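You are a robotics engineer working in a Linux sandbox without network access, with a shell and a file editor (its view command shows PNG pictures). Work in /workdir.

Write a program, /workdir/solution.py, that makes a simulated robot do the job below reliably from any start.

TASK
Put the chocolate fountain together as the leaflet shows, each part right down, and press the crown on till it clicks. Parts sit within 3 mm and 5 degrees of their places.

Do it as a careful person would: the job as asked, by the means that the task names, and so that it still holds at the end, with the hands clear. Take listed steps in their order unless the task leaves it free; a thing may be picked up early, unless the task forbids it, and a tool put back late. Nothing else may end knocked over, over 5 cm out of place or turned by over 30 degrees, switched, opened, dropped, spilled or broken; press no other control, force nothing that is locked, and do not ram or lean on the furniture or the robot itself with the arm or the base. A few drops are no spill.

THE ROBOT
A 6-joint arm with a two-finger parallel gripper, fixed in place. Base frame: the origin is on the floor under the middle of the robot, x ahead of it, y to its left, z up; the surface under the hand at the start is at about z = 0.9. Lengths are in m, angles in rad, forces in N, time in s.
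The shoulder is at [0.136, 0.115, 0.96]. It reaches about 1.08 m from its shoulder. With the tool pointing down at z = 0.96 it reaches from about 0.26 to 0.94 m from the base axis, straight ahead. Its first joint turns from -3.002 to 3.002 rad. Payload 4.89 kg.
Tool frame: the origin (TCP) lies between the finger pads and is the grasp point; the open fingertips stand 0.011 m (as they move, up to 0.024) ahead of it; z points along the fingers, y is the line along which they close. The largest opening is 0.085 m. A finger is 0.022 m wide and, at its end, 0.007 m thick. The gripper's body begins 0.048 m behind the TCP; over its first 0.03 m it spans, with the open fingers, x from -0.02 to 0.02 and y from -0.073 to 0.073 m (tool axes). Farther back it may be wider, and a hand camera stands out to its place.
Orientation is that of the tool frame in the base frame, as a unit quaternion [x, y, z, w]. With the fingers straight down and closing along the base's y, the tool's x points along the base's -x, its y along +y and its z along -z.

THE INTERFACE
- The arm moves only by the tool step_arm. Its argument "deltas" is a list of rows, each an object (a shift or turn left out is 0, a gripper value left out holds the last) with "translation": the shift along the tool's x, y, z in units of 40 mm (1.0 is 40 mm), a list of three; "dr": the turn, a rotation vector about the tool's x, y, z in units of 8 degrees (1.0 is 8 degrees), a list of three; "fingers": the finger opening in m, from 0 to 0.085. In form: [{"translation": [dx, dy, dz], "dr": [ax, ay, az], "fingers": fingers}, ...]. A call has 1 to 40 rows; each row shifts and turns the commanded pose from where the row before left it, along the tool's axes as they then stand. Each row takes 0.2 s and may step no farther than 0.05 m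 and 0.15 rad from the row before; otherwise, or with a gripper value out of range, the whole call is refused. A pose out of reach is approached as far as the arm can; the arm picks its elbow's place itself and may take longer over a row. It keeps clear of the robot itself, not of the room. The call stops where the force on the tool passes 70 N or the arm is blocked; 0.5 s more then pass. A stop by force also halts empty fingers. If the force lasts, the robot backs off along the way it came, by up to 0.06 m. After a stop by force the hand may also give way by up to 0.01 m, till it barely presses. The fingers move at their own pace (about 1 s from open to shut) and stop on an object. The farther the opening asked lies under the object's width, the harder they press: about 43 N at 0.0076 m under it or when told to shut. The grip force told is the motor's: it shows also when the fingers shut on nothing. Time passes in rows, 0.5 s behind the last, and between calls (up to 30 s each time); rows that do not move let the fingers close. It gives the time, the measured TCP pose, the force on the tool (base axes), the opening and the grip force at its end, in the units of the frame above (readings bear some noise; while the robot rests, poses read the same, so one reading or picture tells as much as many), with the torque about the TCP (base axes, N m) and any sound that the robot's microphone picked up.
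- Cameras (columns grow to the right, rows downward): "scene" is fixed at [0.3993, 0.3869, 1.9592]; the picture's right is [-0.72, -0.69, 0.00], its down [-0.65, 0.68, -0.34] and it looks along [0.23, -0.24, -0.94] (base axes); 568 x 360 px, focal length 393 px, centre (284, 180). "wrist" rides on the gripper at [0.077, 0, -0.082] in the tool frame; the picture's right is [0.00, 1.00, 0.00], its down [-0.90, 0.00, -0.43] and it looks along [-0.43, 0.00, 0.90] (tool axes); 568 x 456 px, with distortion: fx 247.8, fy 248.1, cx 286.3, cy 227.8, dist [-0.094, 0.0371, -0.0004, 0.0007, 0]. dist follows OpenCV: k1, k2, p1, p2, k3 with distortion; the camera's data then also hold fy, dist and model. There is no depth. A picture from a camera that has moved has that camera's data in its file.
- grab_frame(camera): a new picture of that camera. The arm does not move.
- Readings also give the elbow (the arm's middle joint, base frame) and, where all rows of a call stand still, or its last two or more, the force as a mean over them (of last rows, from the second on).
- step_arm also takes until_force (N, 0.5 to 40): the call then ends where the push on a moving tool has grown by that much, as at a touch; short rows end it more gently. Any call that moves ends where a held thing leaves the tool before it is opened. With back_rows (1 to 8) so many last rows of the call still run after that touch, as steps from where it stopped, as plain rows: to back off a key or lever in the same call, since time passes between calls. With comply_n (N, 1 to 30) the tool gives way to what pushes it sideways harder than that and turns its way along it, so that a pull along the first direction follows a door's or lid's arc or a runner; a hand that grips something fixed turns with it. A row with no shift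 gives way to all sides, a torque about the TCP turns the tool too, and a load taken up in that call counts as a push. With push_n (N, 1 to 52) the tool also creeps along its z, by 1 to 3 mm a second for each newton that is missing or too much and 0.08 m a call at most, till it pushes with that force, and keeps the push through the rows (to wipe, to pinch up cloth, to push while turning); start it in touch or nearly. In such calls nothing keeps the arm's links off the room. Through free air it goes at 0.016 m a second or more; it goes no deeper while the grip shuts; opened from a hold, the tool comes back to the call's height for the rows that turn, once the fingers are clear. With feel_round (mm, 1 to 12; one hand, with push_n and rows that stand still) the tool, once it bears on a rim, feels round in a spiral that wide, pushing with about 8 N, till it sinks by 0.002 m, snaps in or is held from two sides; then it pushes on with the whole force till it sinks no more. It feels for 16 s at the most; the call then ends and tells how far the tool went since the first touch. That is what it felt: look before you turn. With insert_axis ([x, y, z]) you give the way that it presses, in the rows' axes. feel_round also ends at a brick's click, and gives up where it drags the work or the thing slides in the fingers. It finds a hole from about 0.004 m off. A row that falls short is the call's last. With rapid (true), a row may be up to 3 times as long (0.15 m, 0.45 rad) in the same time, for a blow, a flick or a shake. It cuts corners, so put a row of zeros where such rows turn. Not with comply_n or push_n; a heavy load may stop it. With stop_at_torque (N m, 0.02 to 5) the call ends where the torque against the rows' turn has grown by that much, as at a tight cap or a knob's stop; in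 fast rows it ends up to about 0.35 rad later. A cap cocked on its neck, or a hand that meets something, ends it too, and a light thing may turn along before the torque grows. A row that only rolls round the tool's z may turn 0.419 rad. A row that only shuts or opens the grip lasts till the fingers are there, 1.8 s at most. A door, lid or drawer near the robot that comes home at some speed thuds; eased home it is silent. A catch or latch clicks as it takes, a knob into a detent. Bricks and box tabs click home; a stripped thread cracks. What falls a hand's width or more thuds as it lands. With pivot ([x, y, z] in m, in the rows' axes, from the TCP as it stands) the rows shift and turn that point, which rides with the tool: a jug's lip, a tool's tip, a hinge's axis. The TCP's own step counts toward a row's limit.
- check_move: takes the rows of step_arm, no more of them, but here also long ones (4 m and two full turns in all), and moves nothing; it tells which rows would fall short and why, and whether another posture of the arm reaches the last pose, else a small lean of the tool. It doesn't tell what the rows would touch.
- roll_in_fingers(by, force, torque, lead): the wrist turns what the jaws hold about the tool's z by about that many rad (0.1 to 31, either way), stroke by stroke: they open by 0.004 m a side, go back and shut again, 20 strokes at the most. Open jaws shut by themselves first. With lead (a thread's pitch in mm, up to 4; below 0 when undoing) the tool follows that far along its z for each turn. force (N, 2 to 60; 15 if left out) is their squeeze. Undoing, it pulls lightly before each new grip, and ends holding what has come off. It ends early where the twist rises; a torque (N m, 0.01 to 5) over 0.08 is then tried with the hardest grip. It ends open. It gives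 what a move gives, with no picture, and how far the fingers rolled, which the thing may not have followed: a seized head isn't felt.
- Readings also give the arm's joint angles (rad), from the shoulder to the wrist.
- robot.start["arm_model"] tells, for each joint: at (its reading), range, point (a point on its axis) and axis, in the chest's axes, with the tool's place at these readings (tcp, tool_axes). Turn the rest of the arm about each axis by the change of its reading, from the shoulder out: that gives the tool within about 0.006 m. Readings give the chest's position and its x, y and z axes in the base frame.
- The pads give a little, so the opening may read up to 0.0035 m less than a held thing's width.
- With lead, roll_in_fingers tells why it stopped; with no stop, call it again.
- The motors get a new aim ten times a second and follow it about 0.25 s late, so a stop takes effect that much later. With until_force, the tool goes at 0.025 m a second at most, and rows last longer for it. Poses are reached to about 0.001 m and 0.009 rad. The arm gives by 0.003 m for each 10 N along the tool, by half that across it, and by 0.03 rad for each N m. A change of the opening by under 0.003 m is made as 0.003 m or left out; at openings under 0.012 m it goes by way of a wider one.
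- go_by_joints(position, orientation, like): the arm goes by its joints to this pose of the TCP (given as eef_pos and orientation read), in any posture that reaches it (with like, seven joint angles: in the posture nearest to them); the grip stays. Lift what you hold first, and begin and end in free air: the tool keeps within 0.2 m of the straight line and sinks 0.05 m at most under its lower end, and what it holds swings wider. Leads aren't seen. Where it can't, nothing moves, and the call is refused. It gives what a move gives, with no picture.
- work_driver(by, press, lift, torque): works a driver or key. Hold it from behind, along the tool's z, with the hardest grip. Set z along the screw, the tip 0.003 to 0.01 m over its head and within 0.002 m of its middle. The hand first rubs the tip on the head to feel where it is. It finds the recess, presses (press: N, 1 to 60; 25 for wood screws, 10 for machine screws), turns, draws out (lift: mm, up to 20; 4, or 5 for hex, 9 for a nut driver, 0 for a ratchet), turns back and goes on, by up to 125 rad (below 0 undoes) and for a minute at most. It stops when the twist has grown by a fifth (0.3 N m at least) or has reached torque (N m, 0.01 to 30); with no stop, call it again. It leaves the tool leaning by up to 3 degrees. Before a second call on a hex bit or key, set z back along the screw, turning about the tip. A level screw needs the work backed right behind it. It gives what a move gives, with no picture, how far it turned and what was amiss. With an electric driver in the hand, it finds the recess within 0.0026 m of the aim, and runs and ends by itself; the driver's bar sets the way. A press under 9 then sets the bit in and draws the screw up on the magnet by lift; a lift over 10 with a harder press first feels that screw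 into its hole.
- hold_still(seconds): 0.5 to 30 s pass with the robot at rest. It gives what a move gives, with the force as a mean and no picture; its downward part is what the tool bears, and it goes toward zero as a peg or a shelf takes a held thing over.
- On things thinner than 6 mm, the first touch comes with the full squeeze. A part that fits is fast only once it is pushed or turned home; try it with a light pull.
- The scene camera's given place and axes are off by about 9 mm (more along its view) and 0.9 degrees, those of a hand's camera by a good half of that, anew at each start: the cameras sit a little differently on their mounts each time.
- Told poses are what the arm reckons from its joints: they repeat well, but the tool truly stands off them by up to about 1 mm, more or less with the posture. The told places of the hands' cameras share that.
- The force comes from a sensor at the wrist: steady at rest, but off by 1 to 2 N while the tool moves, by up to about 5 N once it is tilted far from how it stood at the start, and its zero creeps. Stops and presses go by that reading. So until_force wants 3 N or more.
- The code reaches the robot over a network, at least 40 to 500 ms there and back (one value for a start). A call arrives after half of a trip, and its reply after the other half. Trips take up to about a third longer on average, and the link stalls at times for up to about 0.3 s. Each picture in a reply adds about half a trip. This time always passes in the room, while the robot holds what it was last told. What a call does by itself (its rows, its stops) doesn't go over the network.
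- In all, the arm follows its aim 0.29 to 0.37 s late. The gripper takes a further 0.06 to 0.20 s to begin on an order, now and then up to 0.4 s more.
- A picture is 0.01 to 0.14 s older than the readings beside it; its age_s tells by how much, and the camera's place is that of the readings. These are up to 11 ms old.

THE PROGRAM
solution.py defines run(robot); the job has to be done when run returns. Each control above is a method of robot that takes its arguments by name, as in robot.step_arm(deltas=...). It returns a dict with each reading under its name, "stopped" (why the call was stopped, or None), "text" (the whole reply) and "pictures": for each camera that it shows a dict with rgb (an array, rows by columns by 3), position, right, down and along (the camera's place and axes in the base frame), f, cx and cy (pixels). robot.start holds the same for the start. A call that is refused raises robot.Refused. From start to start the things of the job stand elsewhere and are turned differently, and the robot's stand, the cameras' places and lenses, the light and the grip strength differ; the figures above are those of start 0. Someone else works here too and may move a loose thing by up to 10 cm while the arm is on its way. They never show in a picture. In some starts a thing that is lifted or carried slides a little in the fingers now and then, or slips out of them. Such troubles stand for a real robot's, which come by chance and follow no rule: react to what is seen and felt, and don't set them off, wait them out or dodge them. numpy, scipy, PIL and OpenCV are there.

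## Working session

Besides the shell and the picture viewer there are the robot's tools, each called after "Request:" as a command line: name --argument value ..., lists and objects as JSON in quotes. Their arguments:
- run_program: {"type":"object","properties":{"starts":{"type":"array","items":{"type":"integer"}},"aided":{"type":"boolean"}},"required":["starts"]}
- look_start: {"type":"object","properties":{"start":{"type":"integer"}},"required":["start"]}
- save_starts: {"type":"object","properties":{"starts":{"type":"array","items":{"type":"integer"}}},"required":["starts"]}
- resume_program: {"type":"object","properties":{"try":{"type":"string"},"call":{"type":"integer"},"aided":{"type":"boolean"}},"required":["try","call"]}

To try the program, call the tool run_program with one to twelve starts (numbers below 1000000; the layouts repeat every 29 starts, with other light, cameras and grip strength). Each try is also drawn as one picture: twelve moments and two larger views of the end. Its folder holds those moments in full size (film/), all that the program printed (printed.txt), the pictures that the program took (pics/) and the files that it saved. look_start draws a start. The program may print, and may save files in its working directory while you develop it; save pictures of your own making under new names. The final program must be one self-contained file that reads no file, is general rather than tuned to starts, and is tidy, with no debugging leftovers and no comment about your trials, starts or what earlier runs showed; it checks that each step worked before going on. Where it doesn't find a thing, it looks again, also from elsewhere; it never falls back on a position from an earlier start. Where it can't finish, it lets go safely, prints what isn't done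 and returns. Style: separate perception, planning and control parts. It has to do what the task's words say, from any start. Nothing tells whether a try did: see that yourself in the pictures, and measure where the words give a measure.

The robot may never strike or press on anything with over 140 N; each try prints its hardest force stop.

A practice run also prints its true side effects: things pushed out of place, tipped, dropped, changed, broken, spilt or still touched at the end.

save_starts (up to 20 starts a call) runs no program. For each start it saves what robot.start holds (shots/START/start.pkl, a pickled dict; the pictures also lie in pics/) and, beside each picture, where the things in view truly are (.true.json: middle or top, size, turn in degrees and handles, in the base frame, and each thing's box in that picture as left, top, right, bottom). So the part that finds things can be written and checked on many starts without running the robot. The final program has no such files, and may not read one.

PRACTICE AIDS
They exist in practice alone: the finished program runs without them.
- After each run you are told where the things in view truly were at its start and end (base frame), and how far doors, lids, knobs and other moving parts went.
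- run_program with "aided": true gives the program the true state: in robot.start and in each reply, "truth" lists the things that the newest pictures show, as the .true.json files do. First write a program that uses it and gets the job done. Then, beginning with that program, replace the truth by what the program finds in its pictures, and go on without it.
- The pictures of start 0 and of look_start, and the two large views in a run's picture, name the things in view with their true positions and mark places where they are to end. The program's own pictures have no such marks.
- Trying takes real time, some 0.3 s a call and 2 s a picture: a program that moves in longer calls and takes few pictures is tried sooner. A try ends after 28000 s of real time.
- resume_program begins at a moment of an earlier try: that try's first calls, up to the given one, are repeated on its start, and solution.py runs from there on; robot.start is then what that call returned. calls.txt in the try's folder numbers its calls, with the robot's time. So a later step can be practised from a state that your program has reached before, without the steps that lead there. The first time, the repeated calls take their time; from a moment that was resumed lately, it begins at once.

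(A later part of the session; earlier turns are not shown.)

```bash
cd /workdir && cat src/30_planning.py
```

```text
# ======================================================================== planning

CAMERA = np.array([0.077, 0.0, -0.082])
CLEAR_SIGHT = unit(np.array([-0.16, 0.0, 1.0]))     # the middle of what the fingers leave in view


class Kinematics:
    """The arm, elbow up; joint angles come as rows of six."""

    def __init__(self, start):
        model = start["arm_model"]
        points, axes = np.array(model["point"]), np.array(model["axis"])
        self.shoulder = points[0] + start["chest position"]
        self.upper_arm, self.forearm = (
            norm(across(points[j] - points[i], unit(axes[1]))) for i, j in ((1, 3), (3, 4)))
        self.side = (points[5] - points[0]) @ unit(axes[1])
        self.wrist = abs((points[6] - points[5]) @ unit(axes[5]))
        self.hand = (np.array(model["tcp"]) - points[5]) @ unit(axes[6])
        self.low, self.high = np.array(model["range"])[[0, 1, 3, 4, 5, 6]].T
        self.low[[2, 4]], self.high[4] = (0.2, 0.25), np.pi - 0.25

    @staticmethod
    def _plane(swing):
        zero = np.zeros_like(swing)
        return (np.stack([np.cos(swing), np.sin(swing), zero], -1),
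                np.stack([-np.sin(swing), np.cos(swing), zero], -1))

    def solve(self, p, R):
        """Joint angles for tool poses; NaN where out of reach."""
        x, z = R[..., 0], R[..., 2]
        centre = p - self.hand * z - self.shoulder
        with np.errstate(invalid="ignore"):
            swing = np.arctan2(centre[..., 1], centre[..., 0]) - np.arcsin(self.side / norm(centre[..., :2]))
            out, left = self._plane(swing)
            link = unit(np.cross(z, left))
            first = centre - self.wrist * link
            u, v = (first * out).sum(-1), first[..., 2]
            a, b = self.upper_arm, self.forearm
            elbow = np.arccos((u * u + v * v - a * a - b * b) / (2 * a * b))
            lift = np.arctan2(u, v) - np.arctan2(b * np.sin(elbow), a + b * np.cos(elbow))
            pitch = np.arctan2(-link[..., 2], (link * out).sum(-1))
            roll = np.arctan2((np.cross(-link, x) * z).sum(-1), -(link * x).sum(-1))
            bend = np.arccos((z * left).sum(-1))
        return np.stack([swing, lift, elbow, lift + elbow - pitch, bend, roll], -1)

    def slack(self, joints):
        """How far the nearest joint is from its end; negative where out of reach."""
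        return np.nan_to_num(np.minimum(joints - self.low, self.high - joints).min(-1), nan=-1)

    def place(self, joints):
        """The tool's place and axes, and the elbow and wrist joints' places."""
        swing, lift, elbow, wrist, bend, roll = (joints[..., i, None] for i in range(6))
        out, left = self._plane(swing[..., 0])
        at_elbow = self.shoulder + self.upper_arm * (np.sin(lift) * out + np.cos(lift) * UP)
        first = at_elbow + self.forearm * (np.sin(lift + elbow) * out + np.cos(lift + elbow) * UP)
        pitch = lift + elbow - wrist
        link = np.cos(pitch) * out - np.sin(pitch) * UP
        second = first + self.side * left
        centre = second + self.wrist * link
        z = np.cos(bend) * left + np.sin(bend) * np.cross(left, link)
        x = -np.cos(roll) * link - np.sin(roll) * np.cross(z, link)
        R = np.stack([x, np.cross(z, x), z], -1)
        return centre + self.hand * z, R, (at_elbow, first, second, centre)


def hand_balls(opening):
    """Balls (x, y, z, radius in the tool frame) that cover the pads, and the rest of the hand."""
    y, z = opening / 2 / MM, fingertip(opening) / MM
    pads = [(x, y + 3.5, z - back, 3.5) for x in (-8.5, 0, 8.5) for back in (2.5, 10, 18, 26, 34)]
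    pads += [(x, y + 9, z - back, 5.5) for x in (-4, 4) for back in (11, 21, 31)]
    links = [(x, y + side, z - back, 9) for x in (-6, 6) for side, back in ((11, 42), (22, 43))]
    links += [(x, y + 10 + (5 - y) * k, z - 54 - (26 + z - 54 + 30) * k, 9)
              for x in (-11, 11) for k in (0, 0.33, 0.67)]
    links += [(0, y + 24 + (34 - y) * k, z - 45 - (z + 20) * k, 15) for k in (0.35, 0.7, 1)]
    links += [(x, side, -58, 10) for x in (-11, 11) for side in (8, 26)] + [(0, 30, -80, 24)]
    body = [(0, 0, -100, 41), (0, 0, -135, 44), (0, 0, -170, 44), (0, 0, -205, 44),
            (80, 0, -97, 27), (58, 0, -118, 20)]

    def mirrored(balls):
        return balls + [(a, -b, c, r) for a, b, c, r in balls]
    return np.array(mirrored(pads)) * MM, np.array(mirrored(links) + body) * MM


def body_balls(body, radius=5 * MM):
    """Balls that line the outside of a body."""
    shape, axes = body.shape, shortest_turn(UP, body.axis)
    hull = cv2.convexHull(np.float32(np.r_[shape.corners, shape.corners * [-1, 1]]))[:, 0]
    rings = [a + (b - a) * k for a, b in zip(hull, np.roll(hull, -1, 0)) if min(a[0], b[0]) > 0
             for k in np.linspace(0, 1, 2 + int(norm(b - a) / 0.02))]
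    rings = np.unique(np.round(np.array(rings) / (2 * MM)), axis=0) * 2 * MM
    points = np.array([max(r - radius, 0) * heading(t) + np.clip(h, radius, shape.height - radius) * UP
                       for r, h in rings for t in np.linspace(0, 2 * np.pi, 5 + int(r / (5 * MM)), False)])
    return np.c_[body.foot + points @ axes.T, np.full(len(points), radius)]


@dataclass
class Room:
    """What the hand has to keep clear of."""
    kinematics: Kinematics
    mat: Mat = None
    bodies: dict = field(default_factory=dict)
    unsure: bool = True     # a part may stand anywhere
    peg: Body = None

    def obstacles(self, without):
        return [body for body in [*self.bodies.values(), self.peg] if body and body.shape not in without]

    def without(self, *shapes):
        return replace(self, bodies={shape: body for shape, body in self.bodies.items() if shape not in shapes})

    def _fixed_distance(self, points):
        """To the counter, and to the space behind and beside the mat where other things stand."""
        z = points[..., 2]
        if self.mat is None:
            return z - (COUNTER_Z + 0.2)
        x, y = np.moveaxis(self.mat.local(points), -1, 0)
        (deep, wide), side = self.mat.half, np.abs(y)
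        blocks = [(np.maximum(np.abs(x) - deep, side - wide), MAT_Z),
                  (deep + 0.012 + 0.2 * (z - COUNTER_Z) - x, COUNTER_Z + 0.3),
                  (np.maximum(wide + 0.1 - side, -deep - 0.1 - x), COUNTER_Z + 0.12),
                  (np.maximum(wide + 0.25 - side, -deep - 0.1 - x), COUNTER_Z + 0.45)]
        if self.unsure:
            blocks.append((-deep - 0.25 - x, MAT_Z + AUGER.height))
        distance = z - COUNTER_Z
        for beside, top in blocks:
            outside = np.hypot(np.maximum(beside, 0), np.maximum(z - top, 0))
            distance = np.minimum(distance, outside + np.minimum(np.maximum(beside, z - top), 0))
        return distance

    def gap(self, points, radii, without=(), fixed=True):
        """The smallest gap between balls (..., n, 3) and the room."""
        distance = self._fixed_distance(points) if fixed else np.full(points.shape[:-1], 1.0)
        for body in self.obstacles(without):
            distance = np.minimum(distance, body.distance(points))
        return (distance - radii).min(-1)

    def arm_gap(self, joints):
        """The gap between the arm's links and the room, or the hand."""
        p, R, (elbow, first, second, centre) = self.kinematics.place(joints)
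        forearm = np.stack([elbow + (first - elbow) * k for k in np.linspace(0, 1, 9)], -2)
        wrist = np.stack([(first + second) / 2, second, second + 0.25 * (second - centre),
                          (second + centre) / 2, centre, centre - 0.02 * R[..., 2]], -2)
        gap = np.minimum(self.gap(forearm, np.linspace(0.06, 0.048, 9)), self.gap(wrist, 0.048))
        hand = carried(np.array([[0.08, 0, -0.1], [0, 0.06, -0.06], [0, -0.06, -0.06], [0, 0, 0]]), p, R)
        return np.minimum(gap, norm(hand[..., None, :] - forearm[..., None, :, :]).min((-1, -2)) - 0.09)


def carried(points, p, R):
    """Points of the tool frame in the base frame, for each of many tool poses."""
    return p[..., None, :] + points[:, :3] @ np.swapaxes(R, -1, -2)


@dataclass(frozen=True)
class Step:
    """One picture of the leaflet."""
    shape: Shape
    onto: Shape
    seat: float         # height of its foot over the foot of the part that it sits on
    sleeve: float       # length of the close fit


LEAFLET = tuple(Step(shape, onto, seat * MM, sleeve * MM) for shape, onto, seat, sleeve in (
    (BASIN, BASE, 70, 12), (AUGER, BASE, 82, 19), (LOWER_TOWER, BASIN, 3, 15),
    (LARGE_TIER, LOWER_TOWER, 32, 35), (UPPER_TOWER, LOWER_TOWER, 76, 14),
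    (MEDIUM_TIER, UPPER_TOWER, 2, 40), (SMALL_TIER, UPPER_TOWER, 45, 36), (CROWN, UPPER_TOWER, 88, 10)))


@dataclass(frozen=True)
class Grip:
    """Where the fingers take a part across its axis."""
    shape: Shape
    width: float
    low: float          # height of the fingers' lowest corner over the end that it stands on
    lean: float         # the lean of the hand that suits it best
    inverted: bool      # for a part that stands on its head

    @property
    def pinch(self):
        """The height over the part's foot at which the pads bear."""
        return self.shape.height - self.low - 5 * MM if self.inverted else self.low + 5 * MM

    @property
    def open_width(self):
        return self.width + 16 * MM

    def _held(self, lean, corner, frame=np.eye(3)):
        """The part in the tool's frame, with the hand leant in a frame and its lowest corner at a point."""
        R = frame @ tool_axes(0, lean)
        tool = Pose(corner - R @ [np.copysign(11 * MM, lean), 0, fingertip(self.width)], R)
        foot, axis = (self.shape.height * UP, -UP) if self.inverted else (np.zeros(3), UP)
        return Body(self.shape, foot, axis).in_hand(tool)

    def holds(self, body):
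        """The ways to hold a body: (how poorly it suits, the body in the tool's frame)."""
        for lean, back in product(np.arange(-75, 76, 5) * DEG, (0, 4 * MM, 8 * MM) if body.lies else (0,)):
            misfit = ((lean - self.lean) / (20 * DEG)) ** 2
            ahead = np.interp(abs(lean) / DEG, [0, 20, 35, 50, 90], [-11, -6, -1, 2.5, 12]) * MM - back
            yield (min(misfit, 3 + 0.3 * np.sqrt(misfit)) + back / (6 * MM),
                   self._held(lean, np.array([np.copysign(1, lean) * ahead, 0, self.low])))

    def squared(self, held):
        """A held body once the pads have centred and squared it."""
        axis = unit(held.axis * [1, 0, 1])
        return replace(held, foot=held.at(self.pinch) * [1, 0, 1] - self.pinch * axis, axis=axis)

    def landings(self, held):
        """The ways to put a held body down, to stand or else to lie: (tool axes, height to let go at)."""
        upright = np.arctan2(-held.axis[0], -held.axis[2])
        steady = 0.7 * np.arctan2(self.shape.corners[1, 0], self.shape.height / 2)

        def misfit(lean):
            tilt = np.arccos(np.cos(lean - upright))
            return tilt if tilt < steady else steady + abs(tilt - 90 * DEG)
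        return [(tool_axes(0, lean), 0) for lean in sorted([upright, *np.arange(-70, 41, 5) * DEG], key=misfit)]

    def retreat(self, axes):
        """How the open fingers draw back, before they rise, from bodies put down with these axes."""
        return 0 * axes


class RimGrip(Grip):
    """Where the fingers take an upturned tier by its wall, with one of them inside."""
    open_width = 26 * MM

    def holds(self, body):
        """A hand that leans far can turn the tier over; any other can only bring it to a better place."""
        for (lean, misfit), side in product(((60, 0), (55, 0.5), (50, 2), (15, 20), (-15, 20), (-45, 20)), (-1, 1)):
            corner = np.array([np.sin(lean * DEG) * 7 * MM, side * (self.shape.radius - 6 * MM), self.low])
            yield misfit, self._held(lean * DEG, corner, turn([-side * 19 * DEG, 0, 0]))

    def squared(self, held):
        return held

    def landings(self, held):
        """Far enough past its edge to tip onto its foot, or else upturned as it is."""
        x, y, z = held.axis
        roll, upright = turn([0, 0, -np.arctan(y / x)]), -np.copysign(np.arccos(-z), x)
        return [(tool_axes(0, upright - np.copysign(tilt * DEG, upright)) @ roll, fall * MM)
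                for tilt, fall in product((40, 46, 52, 58, 63), (0, 10))] + [(shortest_turn(held.axis, -UP), 0)]

    def retreat(self, axes):
        return -(self.shape.radius + 35 * MM) * unit(axes * [1, 1, 0]) * (axes[..., 2:] > 0)


GRIPS = [Grip(shape, width * MM, low * MM, lean * DEG, inverted) for shape, width, low, lean, inverted in (
    (BASE, 32, 72, 0, False), (BASIN, 39, 5.5, -40, False),
    (AUGER, 19.4, 98, 15, False), (AUGER, 19.4, 55, -65, True), (AUGER, 19.4, 100, -65, True),
    (LOWER_TOWER, 46, 63, -50, False), (LOWER_TOWER, 46, 55, -65, True),
    (UPPER_TOWER, 32, 65, -40, False), (UPPER_TOWER, 39, 86, -65, True),
    (LARGE_TIER, 53, 25, -50, False), (MEDIUM_TIER, 45, 22, -50, False), (SMALL_TIER, 39, 19, -45, False),
    (CROWN, 52, 6, -35, False), (CROWN, 38.6, 12.5, -65, True))]
GRIPS += [RimGrip(tier, 5 * MM, tier.height - 12 * MM, 60 * DEG, True) for tier in (LARGE_TIER, MEDIUM_TIER, SMALL_TIER)]
AZIMUTHS = np.arange(24) * 15 * DEG
PRESS_OPENING = 40 * MM     # puts the fingertips on the crown's rim


def seat_of(room, step):
    """Where a part belongs."""
    return Body(step.shape, room.bodies[step.onto].at(step.seat), room.bodies[BASE].axis)


def grips_for(body):
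    """The grip for the end that a body stands on; one that lies can be taken from either end."""
    return [grip for grip in GRIPS if grip.shape is body.shape and (body.lies or grip.inverted == (body.axis[2] < 0))]


def tool_poses(held, goal, azimuths=AZIMUTHS):
    """Tool poses that bring a held body to a goal, all round the goal's axis."""
    R = turn(azimuths[:, None] * goal.axis) @ shortest_turn(held.axis, goal.axis)
    return goal.foot - R @ held.foot, R


def nearest_tool_pose(tool, held, goal):
    """The tool pose that brings a held body to a goal with the least turn."""
    R = shortest_turn(tool.R @ held.axis, goal.axis) @ tool.R
    return Pose(goal.foot - R @ held.foot, R)


def stroke_cost(room, p, R, shifts, opening, touched):
    """How poor straight strokes from tool poses are; infinite where they cannot be made.

    The pads may come close to the shapes in `touched`, and to what those rest on.
    """
    p = p[:, None] + np.asarray(shifts)
    R = np.broadcast_to(R[:, None], p.shape + (3,))
    joints = room.kinematics.solve(p, R)
    slack = room.kinematics.slack(joints).min(1)
    cost = np.full(len(p), np.inf)
    ok = (slack > 0.06) & (np.ptp(np.nan_to_num(joints[..., 5]), axis=1) < 1.5)
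    if ok.any():
        p, R, (pads, rest) = p[ok], R[ok], hand_balls(opening)
        pad_gap = room.gap(carried(pads, p, R), pads[:, 3], without=touched).min(1)
        hand_gap = room.gap(carried(rest, p, R), rest[:, 3]).min(1)
        arm_gap = room.arm_gap(joints[ok]).min(1)
        cost[ok] = np.where(
            (pad_gap > 1.5 * MM) & (hand_gap > 3 * MM) & (arm_gap > 12 * MM),
            sum(4 * np.maximum(1 - have / want, 0) ** 2 for have, want in (
                (pad_gap, 10 * MM), (hand_gap, 18 * MM), (arm_gap, 50 * MM), (slack[ok], 0.4))),
            np.inf)
    return cost, joints[:, 0]


def hover_over(grip, body):
    """The shift from a grip to where the open hand is clear of the part."""
    if body.lies:
        return (body.shape.radius + 45 * MM) * UP
    return (body.shape.height - grip.low + 25 * MM) * body.axis * np.sign(body.axis[2])


def passing_height(room, body, stack):
    """How far a body has to rise for its foot to come level with the top of the stack."""
    return max((room.bodies[shape].top - body.foot) @ room.bodies[BASE].axis for shape in stack)


def sighting_height(room, step, goal, stack):
    """How far over its seat a part is brought in: well clear, with the stack in view through it."""
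    return max(passing_height(room, goal, stack) + 30 * MM, step.sleeve + 42 * MM)


def plan_placing(room, grip, held, goal, rise, joints):
    """The best tool pose for setting a held part on a goal from `rise` above: (cost, pose)."""
    p, R = tool_poses(held, goal)
    shifts = np.linspace(0, rise + 5 * MM, 2 + int(rise / 0.025))[:, None] * goal.axis
    cost, ends = stroke_cost(room.without(grip.shape), p, R, shifts, grip.open_width, ())
    cost = cost + 0.1 * np.nan_to_num(np.abs(ends - joints).sum(-1))
    best = np.argmin(cost)
    return cost[best], Pose(p[best], R[best])


def plan_grip(room, shape, joints, shunned=(), goal=None, rise=0.0):
    """The best way to grip a part, if need be one that can set it on a goal from `rise` above.

    Gives (grip, held body, tool pose), or None.
    """
    body = room.bodies[shape]
    holds = [(misfit + 8 * grip.inverted, grip, held) for grip in grips_for(body)
             if not (goal and grip.inverted) for misfit, held in grip.holds(body)]
    least, best = np.inf, None
    for misfit, grip, held in sorted(holds, key=lambda hold: hold[0]):
        if misfit > least:
            break
        p, R = tool_poses(held, body)
        shifts = np.linspace(0, 1, 4)[:, None] * hover_over(grip, body)
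        cost, starts = stroke_cost(room, p, R, shifts, grip.open_width, (shape,))
        cost = cost + misfit + 0.05 * np.nan_to_num(np.abs(starts - joints).sum(-1))
        for pose in shunned:
            cost[(R * pose.R).sum((1, 2)) > 1 + 2 * np.cos(25 * DEG)] += 5
        for i in np.argsort(cost)[:3]:
            if cost[i] < least and goal:
                cost[i] += plan_placing(room, grip, held, goal, rise, starts[i])[0]
            if cost[i] < least:
                least, best = cost[i], (grip, held, Pose(p[i], R[i]))
    return best


def find_hemmed_in(room, stack, joints):
    """The first part that there would be no room to grip when its turn comes, or None."""
    room = room.without()
    for step in LEAFLET[len(stack) - 1:]:
        if step.shape in room.bodies and not plan_grip(room, step.shape, joints):
            return step.shape
        room.bodies[step.shape] = seat_of(room, step)
    return None


def plan_clearing(room, stack, joints):
    """What to put aside so that no part is hemmed in: that part, a neighbour, or the top of the stack."""
    shape = find_hemmed_in(room, stack, joints)
    if shape is None or plan_grip(room, shape, joints):
        return shape
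    for other in room.bodies:
        if other not in (shape, *stack) and plan_grip(room.without(other), shape, joints):
            return other
    return stack[-1] if plan_grip(room.without(*stack[1:]), shape, joints) else None


def _clearance(room, shape, spots):
    """How far from other things a part would stand at some spots (x, y)."""
    gaps = [norm(spots - body.at(height)[:2]) - body.shape.radius
            for body in room.obstacles([shape]) for height in np.linspace(0, body.shape.height, 4)]
    return np.min(gaps, axis=0, initial=1.0) - shape.radius


def plan_footing(room):
    """The nearest place where the base would stand with all its feet on the mat, or None."""
    shifts = np.array([far * heading(azimuth)[:2] for far, azimuth in product(np.arange(20, 141, 4) * MM, AZIMUTHS)])
    spots = room.bodies[BASE].middle[:2] + shifts
    clearance = np.minimum(_clearance(room, BASE, spots), _clearance(room, BASE, spots - shifts / 2))
    inset = room.mat.inset(spots) * (clearance > 6 * MM)
    best = np.argmax(np.minimum(inset, 62 * MM) - 0.1 * norm(shifts))
    return Body(BASE, np.append(spots[best], MAT_Z), UP) if inset[best] > 20 * MM else None


def plan_parking(room, grip, held, tool, joints):
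    """The tool pose that sets a held part on a free place of the mat, as upright as can be."""
    shape = grip.shape
    spots = np.array([room.mat.point(x, y)[:2]
                      for x, y in product(np.arange(-0.1, 0.09, 0.03), np.arange(-0.33, 0.34, 0.03))])
    clearance = _clearance(room, shape, spots)
    merit = (np.minimum(clearance, 0.1) - 0.1 * norm(spots - tool.p[:2])
             + np.minimum(norm(spots - room.bodies[BASE].foot[:2]), 0.2)
             - 0.5 * np.maximum(norm(spots - room.kinematics.shoulder[:2]), 0.65))
    spots = [spots[i] for i in np.argsort(-merit)[:24] if clearance[i] > 5 * MM]
    for axes, fall in grip.landings(held):
        R = turn(AZIMUTHS[:, None] * UP) @ axes
        height = MAT_Z + fall + shape.depth_under_middle(angle_between(R[0] @ held.axis, UP))
        shifts = np.outer([0, 0.03, 0.06, 0, 0], UP) + np.c_[[0, 0, 0, 0.5, 1]] * grip.retreat(R @ held.axis)[:, None]
        for spot in spots:
            p = np.append(spot, height) - R @ held.middle
            cost, ends = stroke_cost(room.without(shape), p, R, shifts, grip.open_width, ())
            if np.isfinite(cost).any():
                best = np.argmin(cost + 0.1 * np.nan_to_num(np.abs(ends - joints).sum(-1)))
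                return Pose(p[best], R[best])
    raise DeadEnd(f"there is no room to put the {shape.name} down")


def plan_press(room, crown, joints):
    """A tool pose, as upright as the reach allows, with both fingertips on the crown's rim."""
    for lean in np.arange(0, 46, 5) * DEG:
        R = tool_axes(0, lean)
        edge = np.array([11 * MM if lean else 0, 0, fingertip(PRESS_OPENING)])
        p, R = tool_poses(Body(CROWN, np.zeros(3), UP).in_hand(Pose(CROWN.height * UP - R @ edge, R)), crown)
        cost, ends = stroke_cost(room, p, R, [np.zeros(3), 0.03 * crown.axis], PRESS_OPENING, (CROWN,))
        if cost.min() < 1:
            best = np.argmin(cost + 0.1 * np.nan_to_num(np.abs(ends - joints).sum(-1)))
            return Pose(p[best], R[best])
    raise DeadEnd("the crown is out of reach")


def moving_balls(opening, held):
    balls = list(hand_balls(opening))
    return np.concatenate(balls + ([] if held is None else [body_balls(held)]))


def plan_lift(room, tool, opening, held, height):
    """A shift that raises a held part out from among its neighbours."""
    balls = moving_balls(opening, held)
    slants = () if held.shape is AUGER else (0.2, 0.5)      # the auger stands on a peg
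    ways = [UP] + [UP + slant * heading(a) for slant in slants for a in AZIMUTHS[::2]]
    p = tool.p + np.array(ways)[:, None] * np.linspace(0.2, 1, 6)[:, None] * height
    R = np.broadcast_to(tool.R, p.shape + (3,))
    gap = room.gap(carried(balls, p, R), balls[:, 3], without=(held.shape,), fixed=False).min(1)
    merit = np.minimum(gap, 15 * MM) - 5 * MM * norm(np.array(ways)[:, :2])
    merit -= room.kinematics.slack(room.kinematics.solve(p, R)).min(1) < 0.02
    return ways[np.argmax(merit)] * height


def plan_route(room, start, goal, opening, held=None):
    """Joint angles to pass through, in straight lines, from one tool pose to another."""
    kinematics, balls = room.kinematics, moving_balls(opening, held)
    without = () if held is None else (held.shape,)

    def gaps(joints):
        p, R, _ = kinematics.place(joints)
        return np.minimum(room.gap(carried(balls, p, R), balls[:, 3], without), room.arm_gap(joints) - 5 * MM), p

    def detours(pose):
        sideways = [-back * unit(pose.p * [1, 1, 0]) for back in (0, 0.08, 0.2, 0.35)]
        if BASE in room.bodies:
            sideways.append(0.06 * unit((pose.p - room.bodies[BASE].foot) * [1, 1, 0]))
        shifts = [rise * UP + side for side in sideways for rise in (0, 0.05, 0.11, 0.18, 0.27)]
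        joints = kinematics.solve(pose.p + np.array(shifts), np.tile(pose.R, (len(shifts), 1, 1)))
        return joints[(kinematics.slack(joints) > 0.02) | (np.arange(len(shifts)) == 0)]

    leaving, arriving = detours(start), detours(goal)
    ends = np.array([leaving[0], arriving[0]])
    if np.isnan(ends).any():
        raise Trouble("a pose is out of reach")
    end_gaps, end_places = gaps(ends)
    shortfalls = {}

    def shortfall(a, b):
        """By how much a leg comes closer to things than it should; its ends may lie close."""
        key = a.tobytes() + b.tobytes()
        if key not in shortfalls:
            gap, p = gaps(np.linspace(a, b, 2 + int(travel(a, b) / 0.015)))
            near_ends = end_gaps - 2 * MM + 0.15 * norm(p[:, None] - end_places)
            shortfalls[key] = max(0.0, np.max(np.minimum(near_ends.min(1), 30 * MM) - gap))
        return shortfalls[key]

    def travel(a, b):
        return np.abs(b - a) @ [0.8, 0.7, 0.4, 0.25, 0.25, 0.1]

    routes = [(ends[0], a, b, ends[1]) for a, b in product(leaving, arriving)]
    routes.sort(key=lambda route: sum(map(travel, route, route[1:])))
    best = (np.inf, None)
    for route in routes:
        worst = max(shortfall(*route[:2]), shortfall(*route[2:]))
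        if worst < best[0]:
            best = min(best, (max(worst, shortfall(*route[1:3])), route), key=lambda item: item[0])
        if best[0] == 0:
            break
    if best[0] > 12 * MM:
        raise Trouble("there is no clear way for the arm")
    return best[1]


def plan_sight(room, target, distance, azimuth, lean, opening):
    """A clear tool pose that looks at a point from about the way asked, or None."""
    options = np.array(list(product((1, 1.2, 1.45), np.arange(-4, 5) * 15 * DEG, np.arange(-3, 4) * 10 * DEG)))
    R = np.array([tool_axes(azimuth + a, lean + b) for _, a, b in options])
    p = target - R @ CAMERA - options[:, :1] * distance * (R @ CLEAR_SIGHT)
    cost, _ = stroke_cost(room, p, R, [np.zeros(3)], opening, ())
    cost = 3 * cost + np.abs(options - [1, 0, 0]) @ [2.5, 1, 2]
    best = np.argmin(cost)
    return Pose(p[best], R[best]) if np.isfinite(cost[best]) else None
```

```bash
cd /workdir && cat src/40_control.py; sed -n 1,290p src/50_task.py
```

```text
# ======================================================================== control

class Stopped(Trouble):
    """A move ended before its goal."""


class Arm:
    """The robot's controls, in poses of the base frame."""

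    def __init__(self, robot, room):
        self.robot, self.room = robot, room
        self.mount = Mount()
        self.held = None
        self.clicks = 0
        self._read(robot.start)
        self.aim = self.tool

    def _read(self, reply):
        self.tool = Pose(np.array(reply["eef_pos"], float), Rotation.from_quat(reply["orientation"]).as_matrix())
        self.force = np.array(reply.get("mean force", reply["contact_force"]), float)
        self.opening = reply["opening"]
        self.clicks += sum(line.startswith("heard") and ("click" in line or "snap" in line)
                           for line in reply["text"].splitlines())

    @property
    def joints(self):
        return self.room.kinematics.solve(self.aim.p, self.aim.R)

    def follow(self, poses, **options):
        """Step through poses, one a row; gives why the arm stopped early, or None."""
        for first in range(0, len(poses), 40):
            rows = []
            for pose in poses[first:first + 40]:
                rows.append({"translation": ((pose.p - self.aim.p) @ self.aim.R / 0.04).tolist(),
                             "dr": (rotvec_of(self.aim.R.T @ pose.R) / (8 * DEG)).tolist()})
                self.aim = pose
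            reply = self.robot.step_arm(deltas=rows, **options)
            self._read(reply)
            if reply["stopped"]:
                self.aim = self.tool
                return reply["stopped"]
        return None

    def line(self, goal, stride=0.02, **options):
        """Move straight to a pose; gives why the arm stopped early, or None."""
        start = self.aim
        twist = rotvec_of(goal.R @ start.R.T)
        count = int(max(norm(goal.p - start.p) / stride, norm(twist) / 0.1)) + 1
        return self.follow([Pose(start.p + k * (goal.p - start.p), turn(k * twist) @ start.R)
                            for k in np.arange(1, count + 1) / count], **options)

    def move(self, goal, stride=0.02, **options):
        """Move straight to a pose that nothing should be in the way of."""
        why = self.line(goal, stride, **options)
        if why:
            raise Stopped(why)

    def back_off(self, by):
        """Move away from a touch; the robot may stop once as the touch ends."""
        goal = self.aim.shifted(by)
        if self.line(goal, stride=0.01):
            self.move(goal, stride=0.01)

    def travel(self, goal):
        """Go to a pose by a way that keeps clear of the room."""
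        if np.isnan(self.joints).any():     # the arm is stretched out
            self.aim = self.tool
            self.move(self.aim.shifted(30 * MM * unit((self.room.kinematics.shoulder - self.aim.p) * [1, 1, 0])))
        route = plan_route(self.room, self.aim, goal, self.opening, self.held)
        joints = np.concatenate([np.linspace(a, b, 200) for a, b in zip(route, route[1:])])
        p, R, _ = self.room.kinematics.place(joints)
        twist = Rotation.from_matrix(R[1:] @ R[:-1].transpose(0, 2, 1)).magnitude()
        rows = np.r_[0, np.cumsum(np.maximum(norm(np.diff(p, axis=0)) / 0.03, twist / 0.1))]
        marks = np.linspace(0, rows[-1], int(rows[-1]) + 2)[1:-1]
        why = self.follow([Pose(p[i], R[i]) for i in np.searchsorted(rows, marks)] + [goal])
        if why:
            raise Stopped(why)
        self.settle(goal)

    def settle(self, goal, within=1.2 * MM):
        """Take out what is left between the pose reached and a goal in free air."""
        if norm(self.tool.p - goal.p) > within or norm(rotvec_of(goal.R @ self.tool.R.T)) > 0.6 * DEG:
            self.aim = self.tool
            self.move(goal)

    def fingers(self, opening):
        self._read(self.robot.step_arm(deltas=[{"fingers": float(np.clip(opening, 0, 0.085))}]))

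    def rest(self, seconds=0.5):
        """Stand still; gives the mean force."""
        self._read(self.robot.hold_still(seconds=seconds))
        return self.force

    def look(self):
        picture = self.robot.grab_frame(camera="wrist")["pictures"]["wrist"]
        return View(picture, self.mount, self.tool, self.opening)

    def look_from_above(self):
        return View(self.robot.grab_frame(camera="scene")["pictures"]["scene"], Mount())


# ======================================================================== looking about

# Rounds of views, each wider than the last: a point (x, y) of the mat, distance, azimuth, lean.
TOURS = (
    [(-0.08, y, 0.46, 0, 10) for y in (-0.25, 0, 0.25)] + [(-0.08, 0.22, 0.36, 80, 22), (-0.08, -0.22, 0.36, -80, 22)],
    [(x, y, 0.42, 60 * np.sign(y), 0) for x, y in ((0, -0.35), (-0.25, -0.3), (-0.25, 0), (-0.25, 0.3), (0, 0.35))],
    [(x, y, 0.34, 0, -10) for x in (0.05, -0.2) for y in np.sign(x) * np.linspace(-0.45, 0.45, 5)],
)


class Scout:
    """Moves the camera about and keeps the room's bodies up to date."""

    def __init__(self, arm, room):
        self.arm, self.room = arm, room
        self.stack = [BASE]

    def others(self, *shapes):
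        """The known bodies but for some, with the one in the hand."""
        held = [] if self.arm.held is None else [self.arm.held]
        return [body for body in [*self.room.bodies.values(), *held] if body.shape not in shapes]

    def remember(self, bodies):
        self.room.bodies.update((body.shape, body) for body in bodies)

    def bearing(self, point):
        """The direction from the shoulder to a point, in degrees."""
        x, y, _ = point - self.room.kinematics.shoulder
        return np.arctan2(y, x) / DEG

    def look_at(self, target, distance, azimuth, lean):
        """A list with one view of a point, or an empty one if the hand cannot get there."""
        pose = plan_sight(self.room, target, distance, azimuth * DEG, lean * DEG, self.arm.opening)
        if pose is None:
            return []
        self.arm.travel(pose)
        return [self.arm.look()]

    def tour(self, stops):
        return [view for x, y, *way in stops for view in self.look_at(self.room.mat.point(x, y), *way)]

    # -------------------------------------------------------------------- the loose parts

    def locate_mat(self):
        """Find the mat from above, or else by sweeping the counter with the wrist camera."""
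        self.room.mat = find_mat([self.arm.look_from_above()])
        if self.room.mat is None:
            spots = [0.65 * heading(azimuth * DEG) + MAT_Z * UP for azimuth in (-50, -25, 0, 25, 50)]
            self.room.mat = find_mat([view for spot in spots for view in self.look_at(spot, 0.5, self.bearing(spot), 10)])
        if self.room.mat is None:
            raise DeadEnd("the mat is not to be found")

    def locate_base(self):
        """Find the base and, from views all round it, the camera's mount; gives the views."""
        room = self.room
        for stops in (TOURS[0][:3], TOURS[1], TOURS[2]):
            views = self.tour(stops)
            room.mat = find_mat(views) or room.mat
            _, base = detect(BASE, [0], red_spots(views, room.mat), views, room.mat, [])
            if base is None:
                continue
            views += (self.tour(TOURS[0][3:4]) + self.look_at(base.middle, 0.24, 150, -45)
                      + self.look_at(base.middle, 0.27, 0, 40) + self.tour(TOURS[0][4:])
                      + self.look_at(base.middle, 0.24, -120, -35))
            base = calibrate(base, views)
            print(' base', [round(support(base, [view]), 2) for view in views])  # dbg
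            if support(base, views) > SURE and not is_gone(base, views[-1:], []):
                room.mat = find_mat(views[:len(stops)]) or room.mat
                room.bodies[BASE] = base
                return views
        raise DeadEnd("the base is not to be found")

    def survey(self):
        room = self.room
        self.locate_mat()
        views = self.locate_base()
        self.remember(body for _, body in find_parts(SHAPES[1:], views, room.mat, self.others(), 0.08))
        self.remember(fit([resting(body, room.mat) for body in self.others()], views, calibrate=True))
        print(' mount', self.arm.mount.error * [1e3, 1e3, 1e3, 57.3, 57.3, 57.3])  # dbg
        self.search()
        if AUGER in room.bodies and room.bodies[AUGER].tilt < 45 * DEG:
            room.peg = Body(PEG, room.bodies[AUGER].foot, UP)

    def search(self):
        """Look all round for the parts whose places are not known, and closely at doubtful finds."""
        room = self.room
        for stops, margin in zip(TOURS, (0.08, 0.2, 0.3)):
            room.unsure = len(room.bodies) < len(SHAPES)
            if room.unsure:
                views = self.tour(stops)
                self.forget_moved(views)
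                missing = [shape for shape in SHAPES if shape not in room.bodies]
                print(' search', [shape.name for shape in missing])  # dbg
                finds = find_parts(missing, views, room.mat, self.others(), margin)
                self.remember(body for _, body in finds)
                for score, body in finds:
                    if score < SURE:
                        self.refit(body.shape, self.look_closely(body))
        room.unsure = len(room.bodies) < len(SHAPES)

    def look_closely(self, body):
        """A view of a loose part, or two if it does not stand flat; the slender auger is seen from two sides."""
        azimuth = self.bearing(body.middle)
        if body.shape is AUGER and not body.lies:
            return self.look_at(body.middle, 0.24, azimuth + 45, 40) + self.look_at(body.middle, 0.24, azimuth - 45, 40)
        views = self.look_at(body.middle, 0.28, azimuth, 10)
        if abs(body.axis[2]) < np.cos(3 * DEG) or not views:
            views += self.look_at(body.middle, 0.22, azimuth + 70, 10)
        return views

    def forget_moved(self, views):
        """Forget the loose parts that are no longer where they were; gives whether there were any."""
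        gone = [shape for shape, body in self.room.bodies.items()
                if shape not in self.stack and is_gone(body, views, self.others())]
        for shape in gone:
            print('gone:', shape.name)  # dbg
            del self.room.bodies[shape]
        return bool(gone)

    def refit(self, shape, views):
        """Update a loose part from close views; forget it if they do not show it there."""
        before, others = self.room.bodies.pop(shape), self.others()
        if not views:
            return False
        score, body = find_near(before, views, self.room.mat, others)
        if np.pi in shape.rests:
            flipped_score, flipped = find_near(before.flipped, views, self.room.mat, others)
            print('  flipped', round(score, 2), round(flipped_score, 2))  # dbg
            if flipped_score > max(SURE, score + 0.05):
                score, body = flipped_score, flipped
        score = min(score, 1.8 * support(body, views[-1:], others))
        print('  refit', shape.name, round(score, 2), (body.middle - before.middle) * 1e3, round(body.tilt / DEG, 1), truth_error(body))  # dbg
        if score > PLAUSIBLE:
            self.room.bodies[shape] = body
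        return score > PLAUSIBLE

    def inspect(self, shape):
        """Look closely at a loose part, and find it anew if it has been moved; gives the views."""
        for _ in range(4):
            if shape not in self.room.bodies:
                self.search()
            if shape not in self.room.bodies:
                break
            views = self.look_closely(self.room.bodies[shape])
            if self.forget_moved(views):
                self.search()
            elif self.refit(shape, views):
                return views
        raise DeadEnd(f"the {shape.name} is not to be found")

    # -------------------------------------------------------------------- the stack

    def follow_stack(self, views, needed=PLAUSIBLE, span=8 * MM, pitch=0.8 * MM):
        """Update the stack for a shift as a whole; gives whether the views show it."""
        stack = [self.room.bodies[shape] for shape in self.stack]
        score, bodies = find_stack(stack, views, self.others(*self.stack), span, pitch)
        print('  stack', round(score, 2), (bodies[0].foot - stack[0].foot)[:2] * 1e3, truth_error(bodies[0]))  # dbg
        if score > needed:
            self.remember(bodies)
        return score > needed

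    def refit_seated(self, shapes, views, play):
        """Parts of the stack may be off sideways by their play, but hardly in height or tilt."""
        guesses = [Guess(self.room.bodies[shape], np.array([play, play, 0.2 * MM]), (2 if shape is AUGER else 0.1) * DEG)
                   for shape in shapes]
        self.remember(fit(guesses, views, self.others(*shapes), (3, 2, 1.5, 1.5)))

    def measure_stack(self):
        """Look at the stack from two sides, and find it anew if it has been moved; gives the views."""
        for _ in range(2):
            top = self.room.bodies[self.stack[-1]].middle
            azimuth = self.bearing(top)
            views = self.look_at(top, 0.22, azimuth + 50, 25) + self.look_at(top, 0.22, azimuth - 50, 25)
            if views and self.follow_stack(views):
                return views
            self.follow_stack(self.tour(TOURS[0][:3]), span=0.12, pitch=3 * MM)
        raise DeadEnd("the base is not to be found")

    def refit_base(self):
        """Measure how the bare base stands."""
        views = self.measure_stack()
        base, = fit([Guess(self.room.bodies[BASE], pivot=BASE.height / 2)], views, self.others(BASE))
        self.remember(fit([resting(base, self.room.mat)], views, self.others(BASE)))
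        print('  base now', self.room.bodies[BASE].tilt / DEG, truth_error(self.room.bodies[BASE]))  # dbg

    def check_seated(self, step, views, needed=PLAUSIBLE):
        """Add a part to the stack if the views show it on its seat; note where else on the stack it is."""
        seat, others = seat_of(self.room, step), self.others(step.shape)
        body, = fit([Guess(seat, 3 * MM, 3 * DEG)], views, others, (6, 4, 3, 2, 2, 1.5))
        score = support(body, views, others)
        if score < SURE:
            score, body = find_askew(seat, passing_height(self.room, seat, self.stack) + 15 * MM, views, others)
        print('  seating', round(score, 2), (body.foot - seat.foot) * 1e3, round(angle_between(body.axis, seat.axis) / DEG, 1), truth_error(body))  # dbg
        debug(views[0], [body, *[self.room.bodies[s] for s in self.stack]])  # dbg
        self.room.bodies.pop(step.shape, None)
        if score < needed:
            return False
        highest = 8 * MM if step.shape is CROWN else 3 * MM
        if norm(body.foot - seat.foot) > highest or angle_between(body.axis, seat.axis) > 4.5 * DEG:
            self.room.bodies[step.shape] = body
            return False
        self.room.bodies[step.shape] = body if step.shape is CROWN else seat
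        self.stack.append(step.shape)
        self.refit_seated([step.onto, step.shape], views, 1.5 * MM)
        return True


# ======================================================================== the job

# Where to aim in repeated tries, along and across the way the hand faces.
NUDGES = np.array([(0, 0), (0, 0), (1.5, 0), (-1.5, 0), (0, 1.5), (0, -1.5)]) * MM
GIVE = np.diag([0.15, 0.15, 0.3]) * MM      # of the arm for each newton, in the tool's axes
MOST_TROUBLES = 14


class Job:
    def __init__(self, robot):
        self.room = Room(Kinematics(robot.start))
        self.arm = Arm(robot, self.room)
        self.scout = Scout(self.arm, self.room)
        self.home = self.arm.tool
        self.grip = None
        self.tried = {shape: [] for shape in SHAPES}    # grips, so that a poor one is not repeated
        self.clicked = False

    # -------------------------------------------------------------------- handling

    @property
    def holding(self):
        return self.arm.held is not None and self.arm.opening > self.grip.width / 5

    def take(self, shape, goal=None, rise=0.0):
        """Take hold of a part; gives whether the hold suits setting it on a goal from `rise` above."""
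        arm, room = self.arm, self.room
        views = self.scout.inspect(shape)
        direct = goal and plan_grip(room, shape, arm.joints, self.tried[shape], goal, rise)
        plan = direct or plan_grip(room, shape, arm.joints, self.tried[shape])
        if plan is None:
            raise DeadEnd(f"there is no way to grip the {shape.name}")
        grip, held, pose = plan
        self.grip = grip
        print('  grip lean', round(np.arctan2(-held.axis[0], -held.axis[2]) / DEG), 'z', pose.R[:, 2], bool(direct))  # dbg
        hover = hover_over(grip, room.bodies[shape])
        arm.fingers(grip.open_width)
        arm.travel(pose.shifted(hover))
        if not self.scout.refit(shape, views + [arm.look()]) or room.bodies[shape].axis @ pose.R @ held.axis < 0.5:
            raise Trouble(f"the {shape.name} has been moved")
        pose = nearest_tool_pose(pose, held, room.bodies[shape])
        self.tried[shape].append(pose)
        arm.move(pose.shifted(0.9 * hover))
        if arm.line(pose, until_force=5) and norm(arm.tool.p - pose.p) > 3 * MM:
            raise Trouble(f"the hand met something on its way to the {shape.name}")
        print('  at grip', (arm.tool.p - pose.p) @ pose.R * 1e3, arm.force)  # dbg
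        arm.fingers(0)
        print('  closed', round(arm.opening * 1e3, 1), arm.force)  # dbg
        if abs(arm.opening - grip.width + 1.5 * MM) > 4 * MM:
            raise Trouble(f"the fingers missed the {shape.name}")
        self.tried[shape].pop()
        arm.held = grip.squared(room.bodies.pop(shape).in_hand(arm.tool))
        return bool(direct)

    def lift(self):
        """Raise the held part off the stack, or out from among its neighbours."""
        arm, room = self.arm, self.room
        part, base = arm.held.in_room(arm.tool), room.bodies[BASE]
        if norm(across(part.middle - base.foot, base.axis)) < 30 * MM:
            shift = max(passing_height(room, part, self.scout.stack) + 15 * MM, 0) * base.axis
        else:
            shift = plan_lift(room, arm.aim, arm.opening, arm.held, 35 * MM) * (part.foot[2] < MAT_Z + 0.1)
        arm.move(arm.aim.shifted(shift), stride=0.008)

    def check_hold(self, view, refine=False):
        """See where the held part is between the pads; gives whether it has slid or turned."""
        arm, others = self.arm, self.scout.others(self.grip.shape)
        if not self.holding:
            raise Trouble(f"the {self.grip.shape.name} slipped out")
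        if isinstance(self.grip, RimGrip):
            return False
        score, held = find_in_hand(arm.held, self.grip.pinch, view, others)
        slid = support(arm.held, [view], others) < 0.65 * score
        print('  held', (held.middle - arm.held.middle) * 1e3, round(angle_between(held.axis, arm.held.axis) / DEG, 1), round(support(arm.held, [view], others), 2), round(score, 2), 'SLID' * int(slid), 'open', round(arm.opening * 1e3, 1), truth_error((held if slid or refine else arm.held).in_room(arm.tool)))  # dbg
        debug(view, [held, *[self.room.bodies[s] for s in self.scout.stack if s in self.room.bodies]])  # dbg
        if slid or refine:
            arm.held = held
        return slid

    def lower(self, goal, height, **options):
        """Bring the held part to a height over a goal, allowing for how the arm lags its aim."""
```

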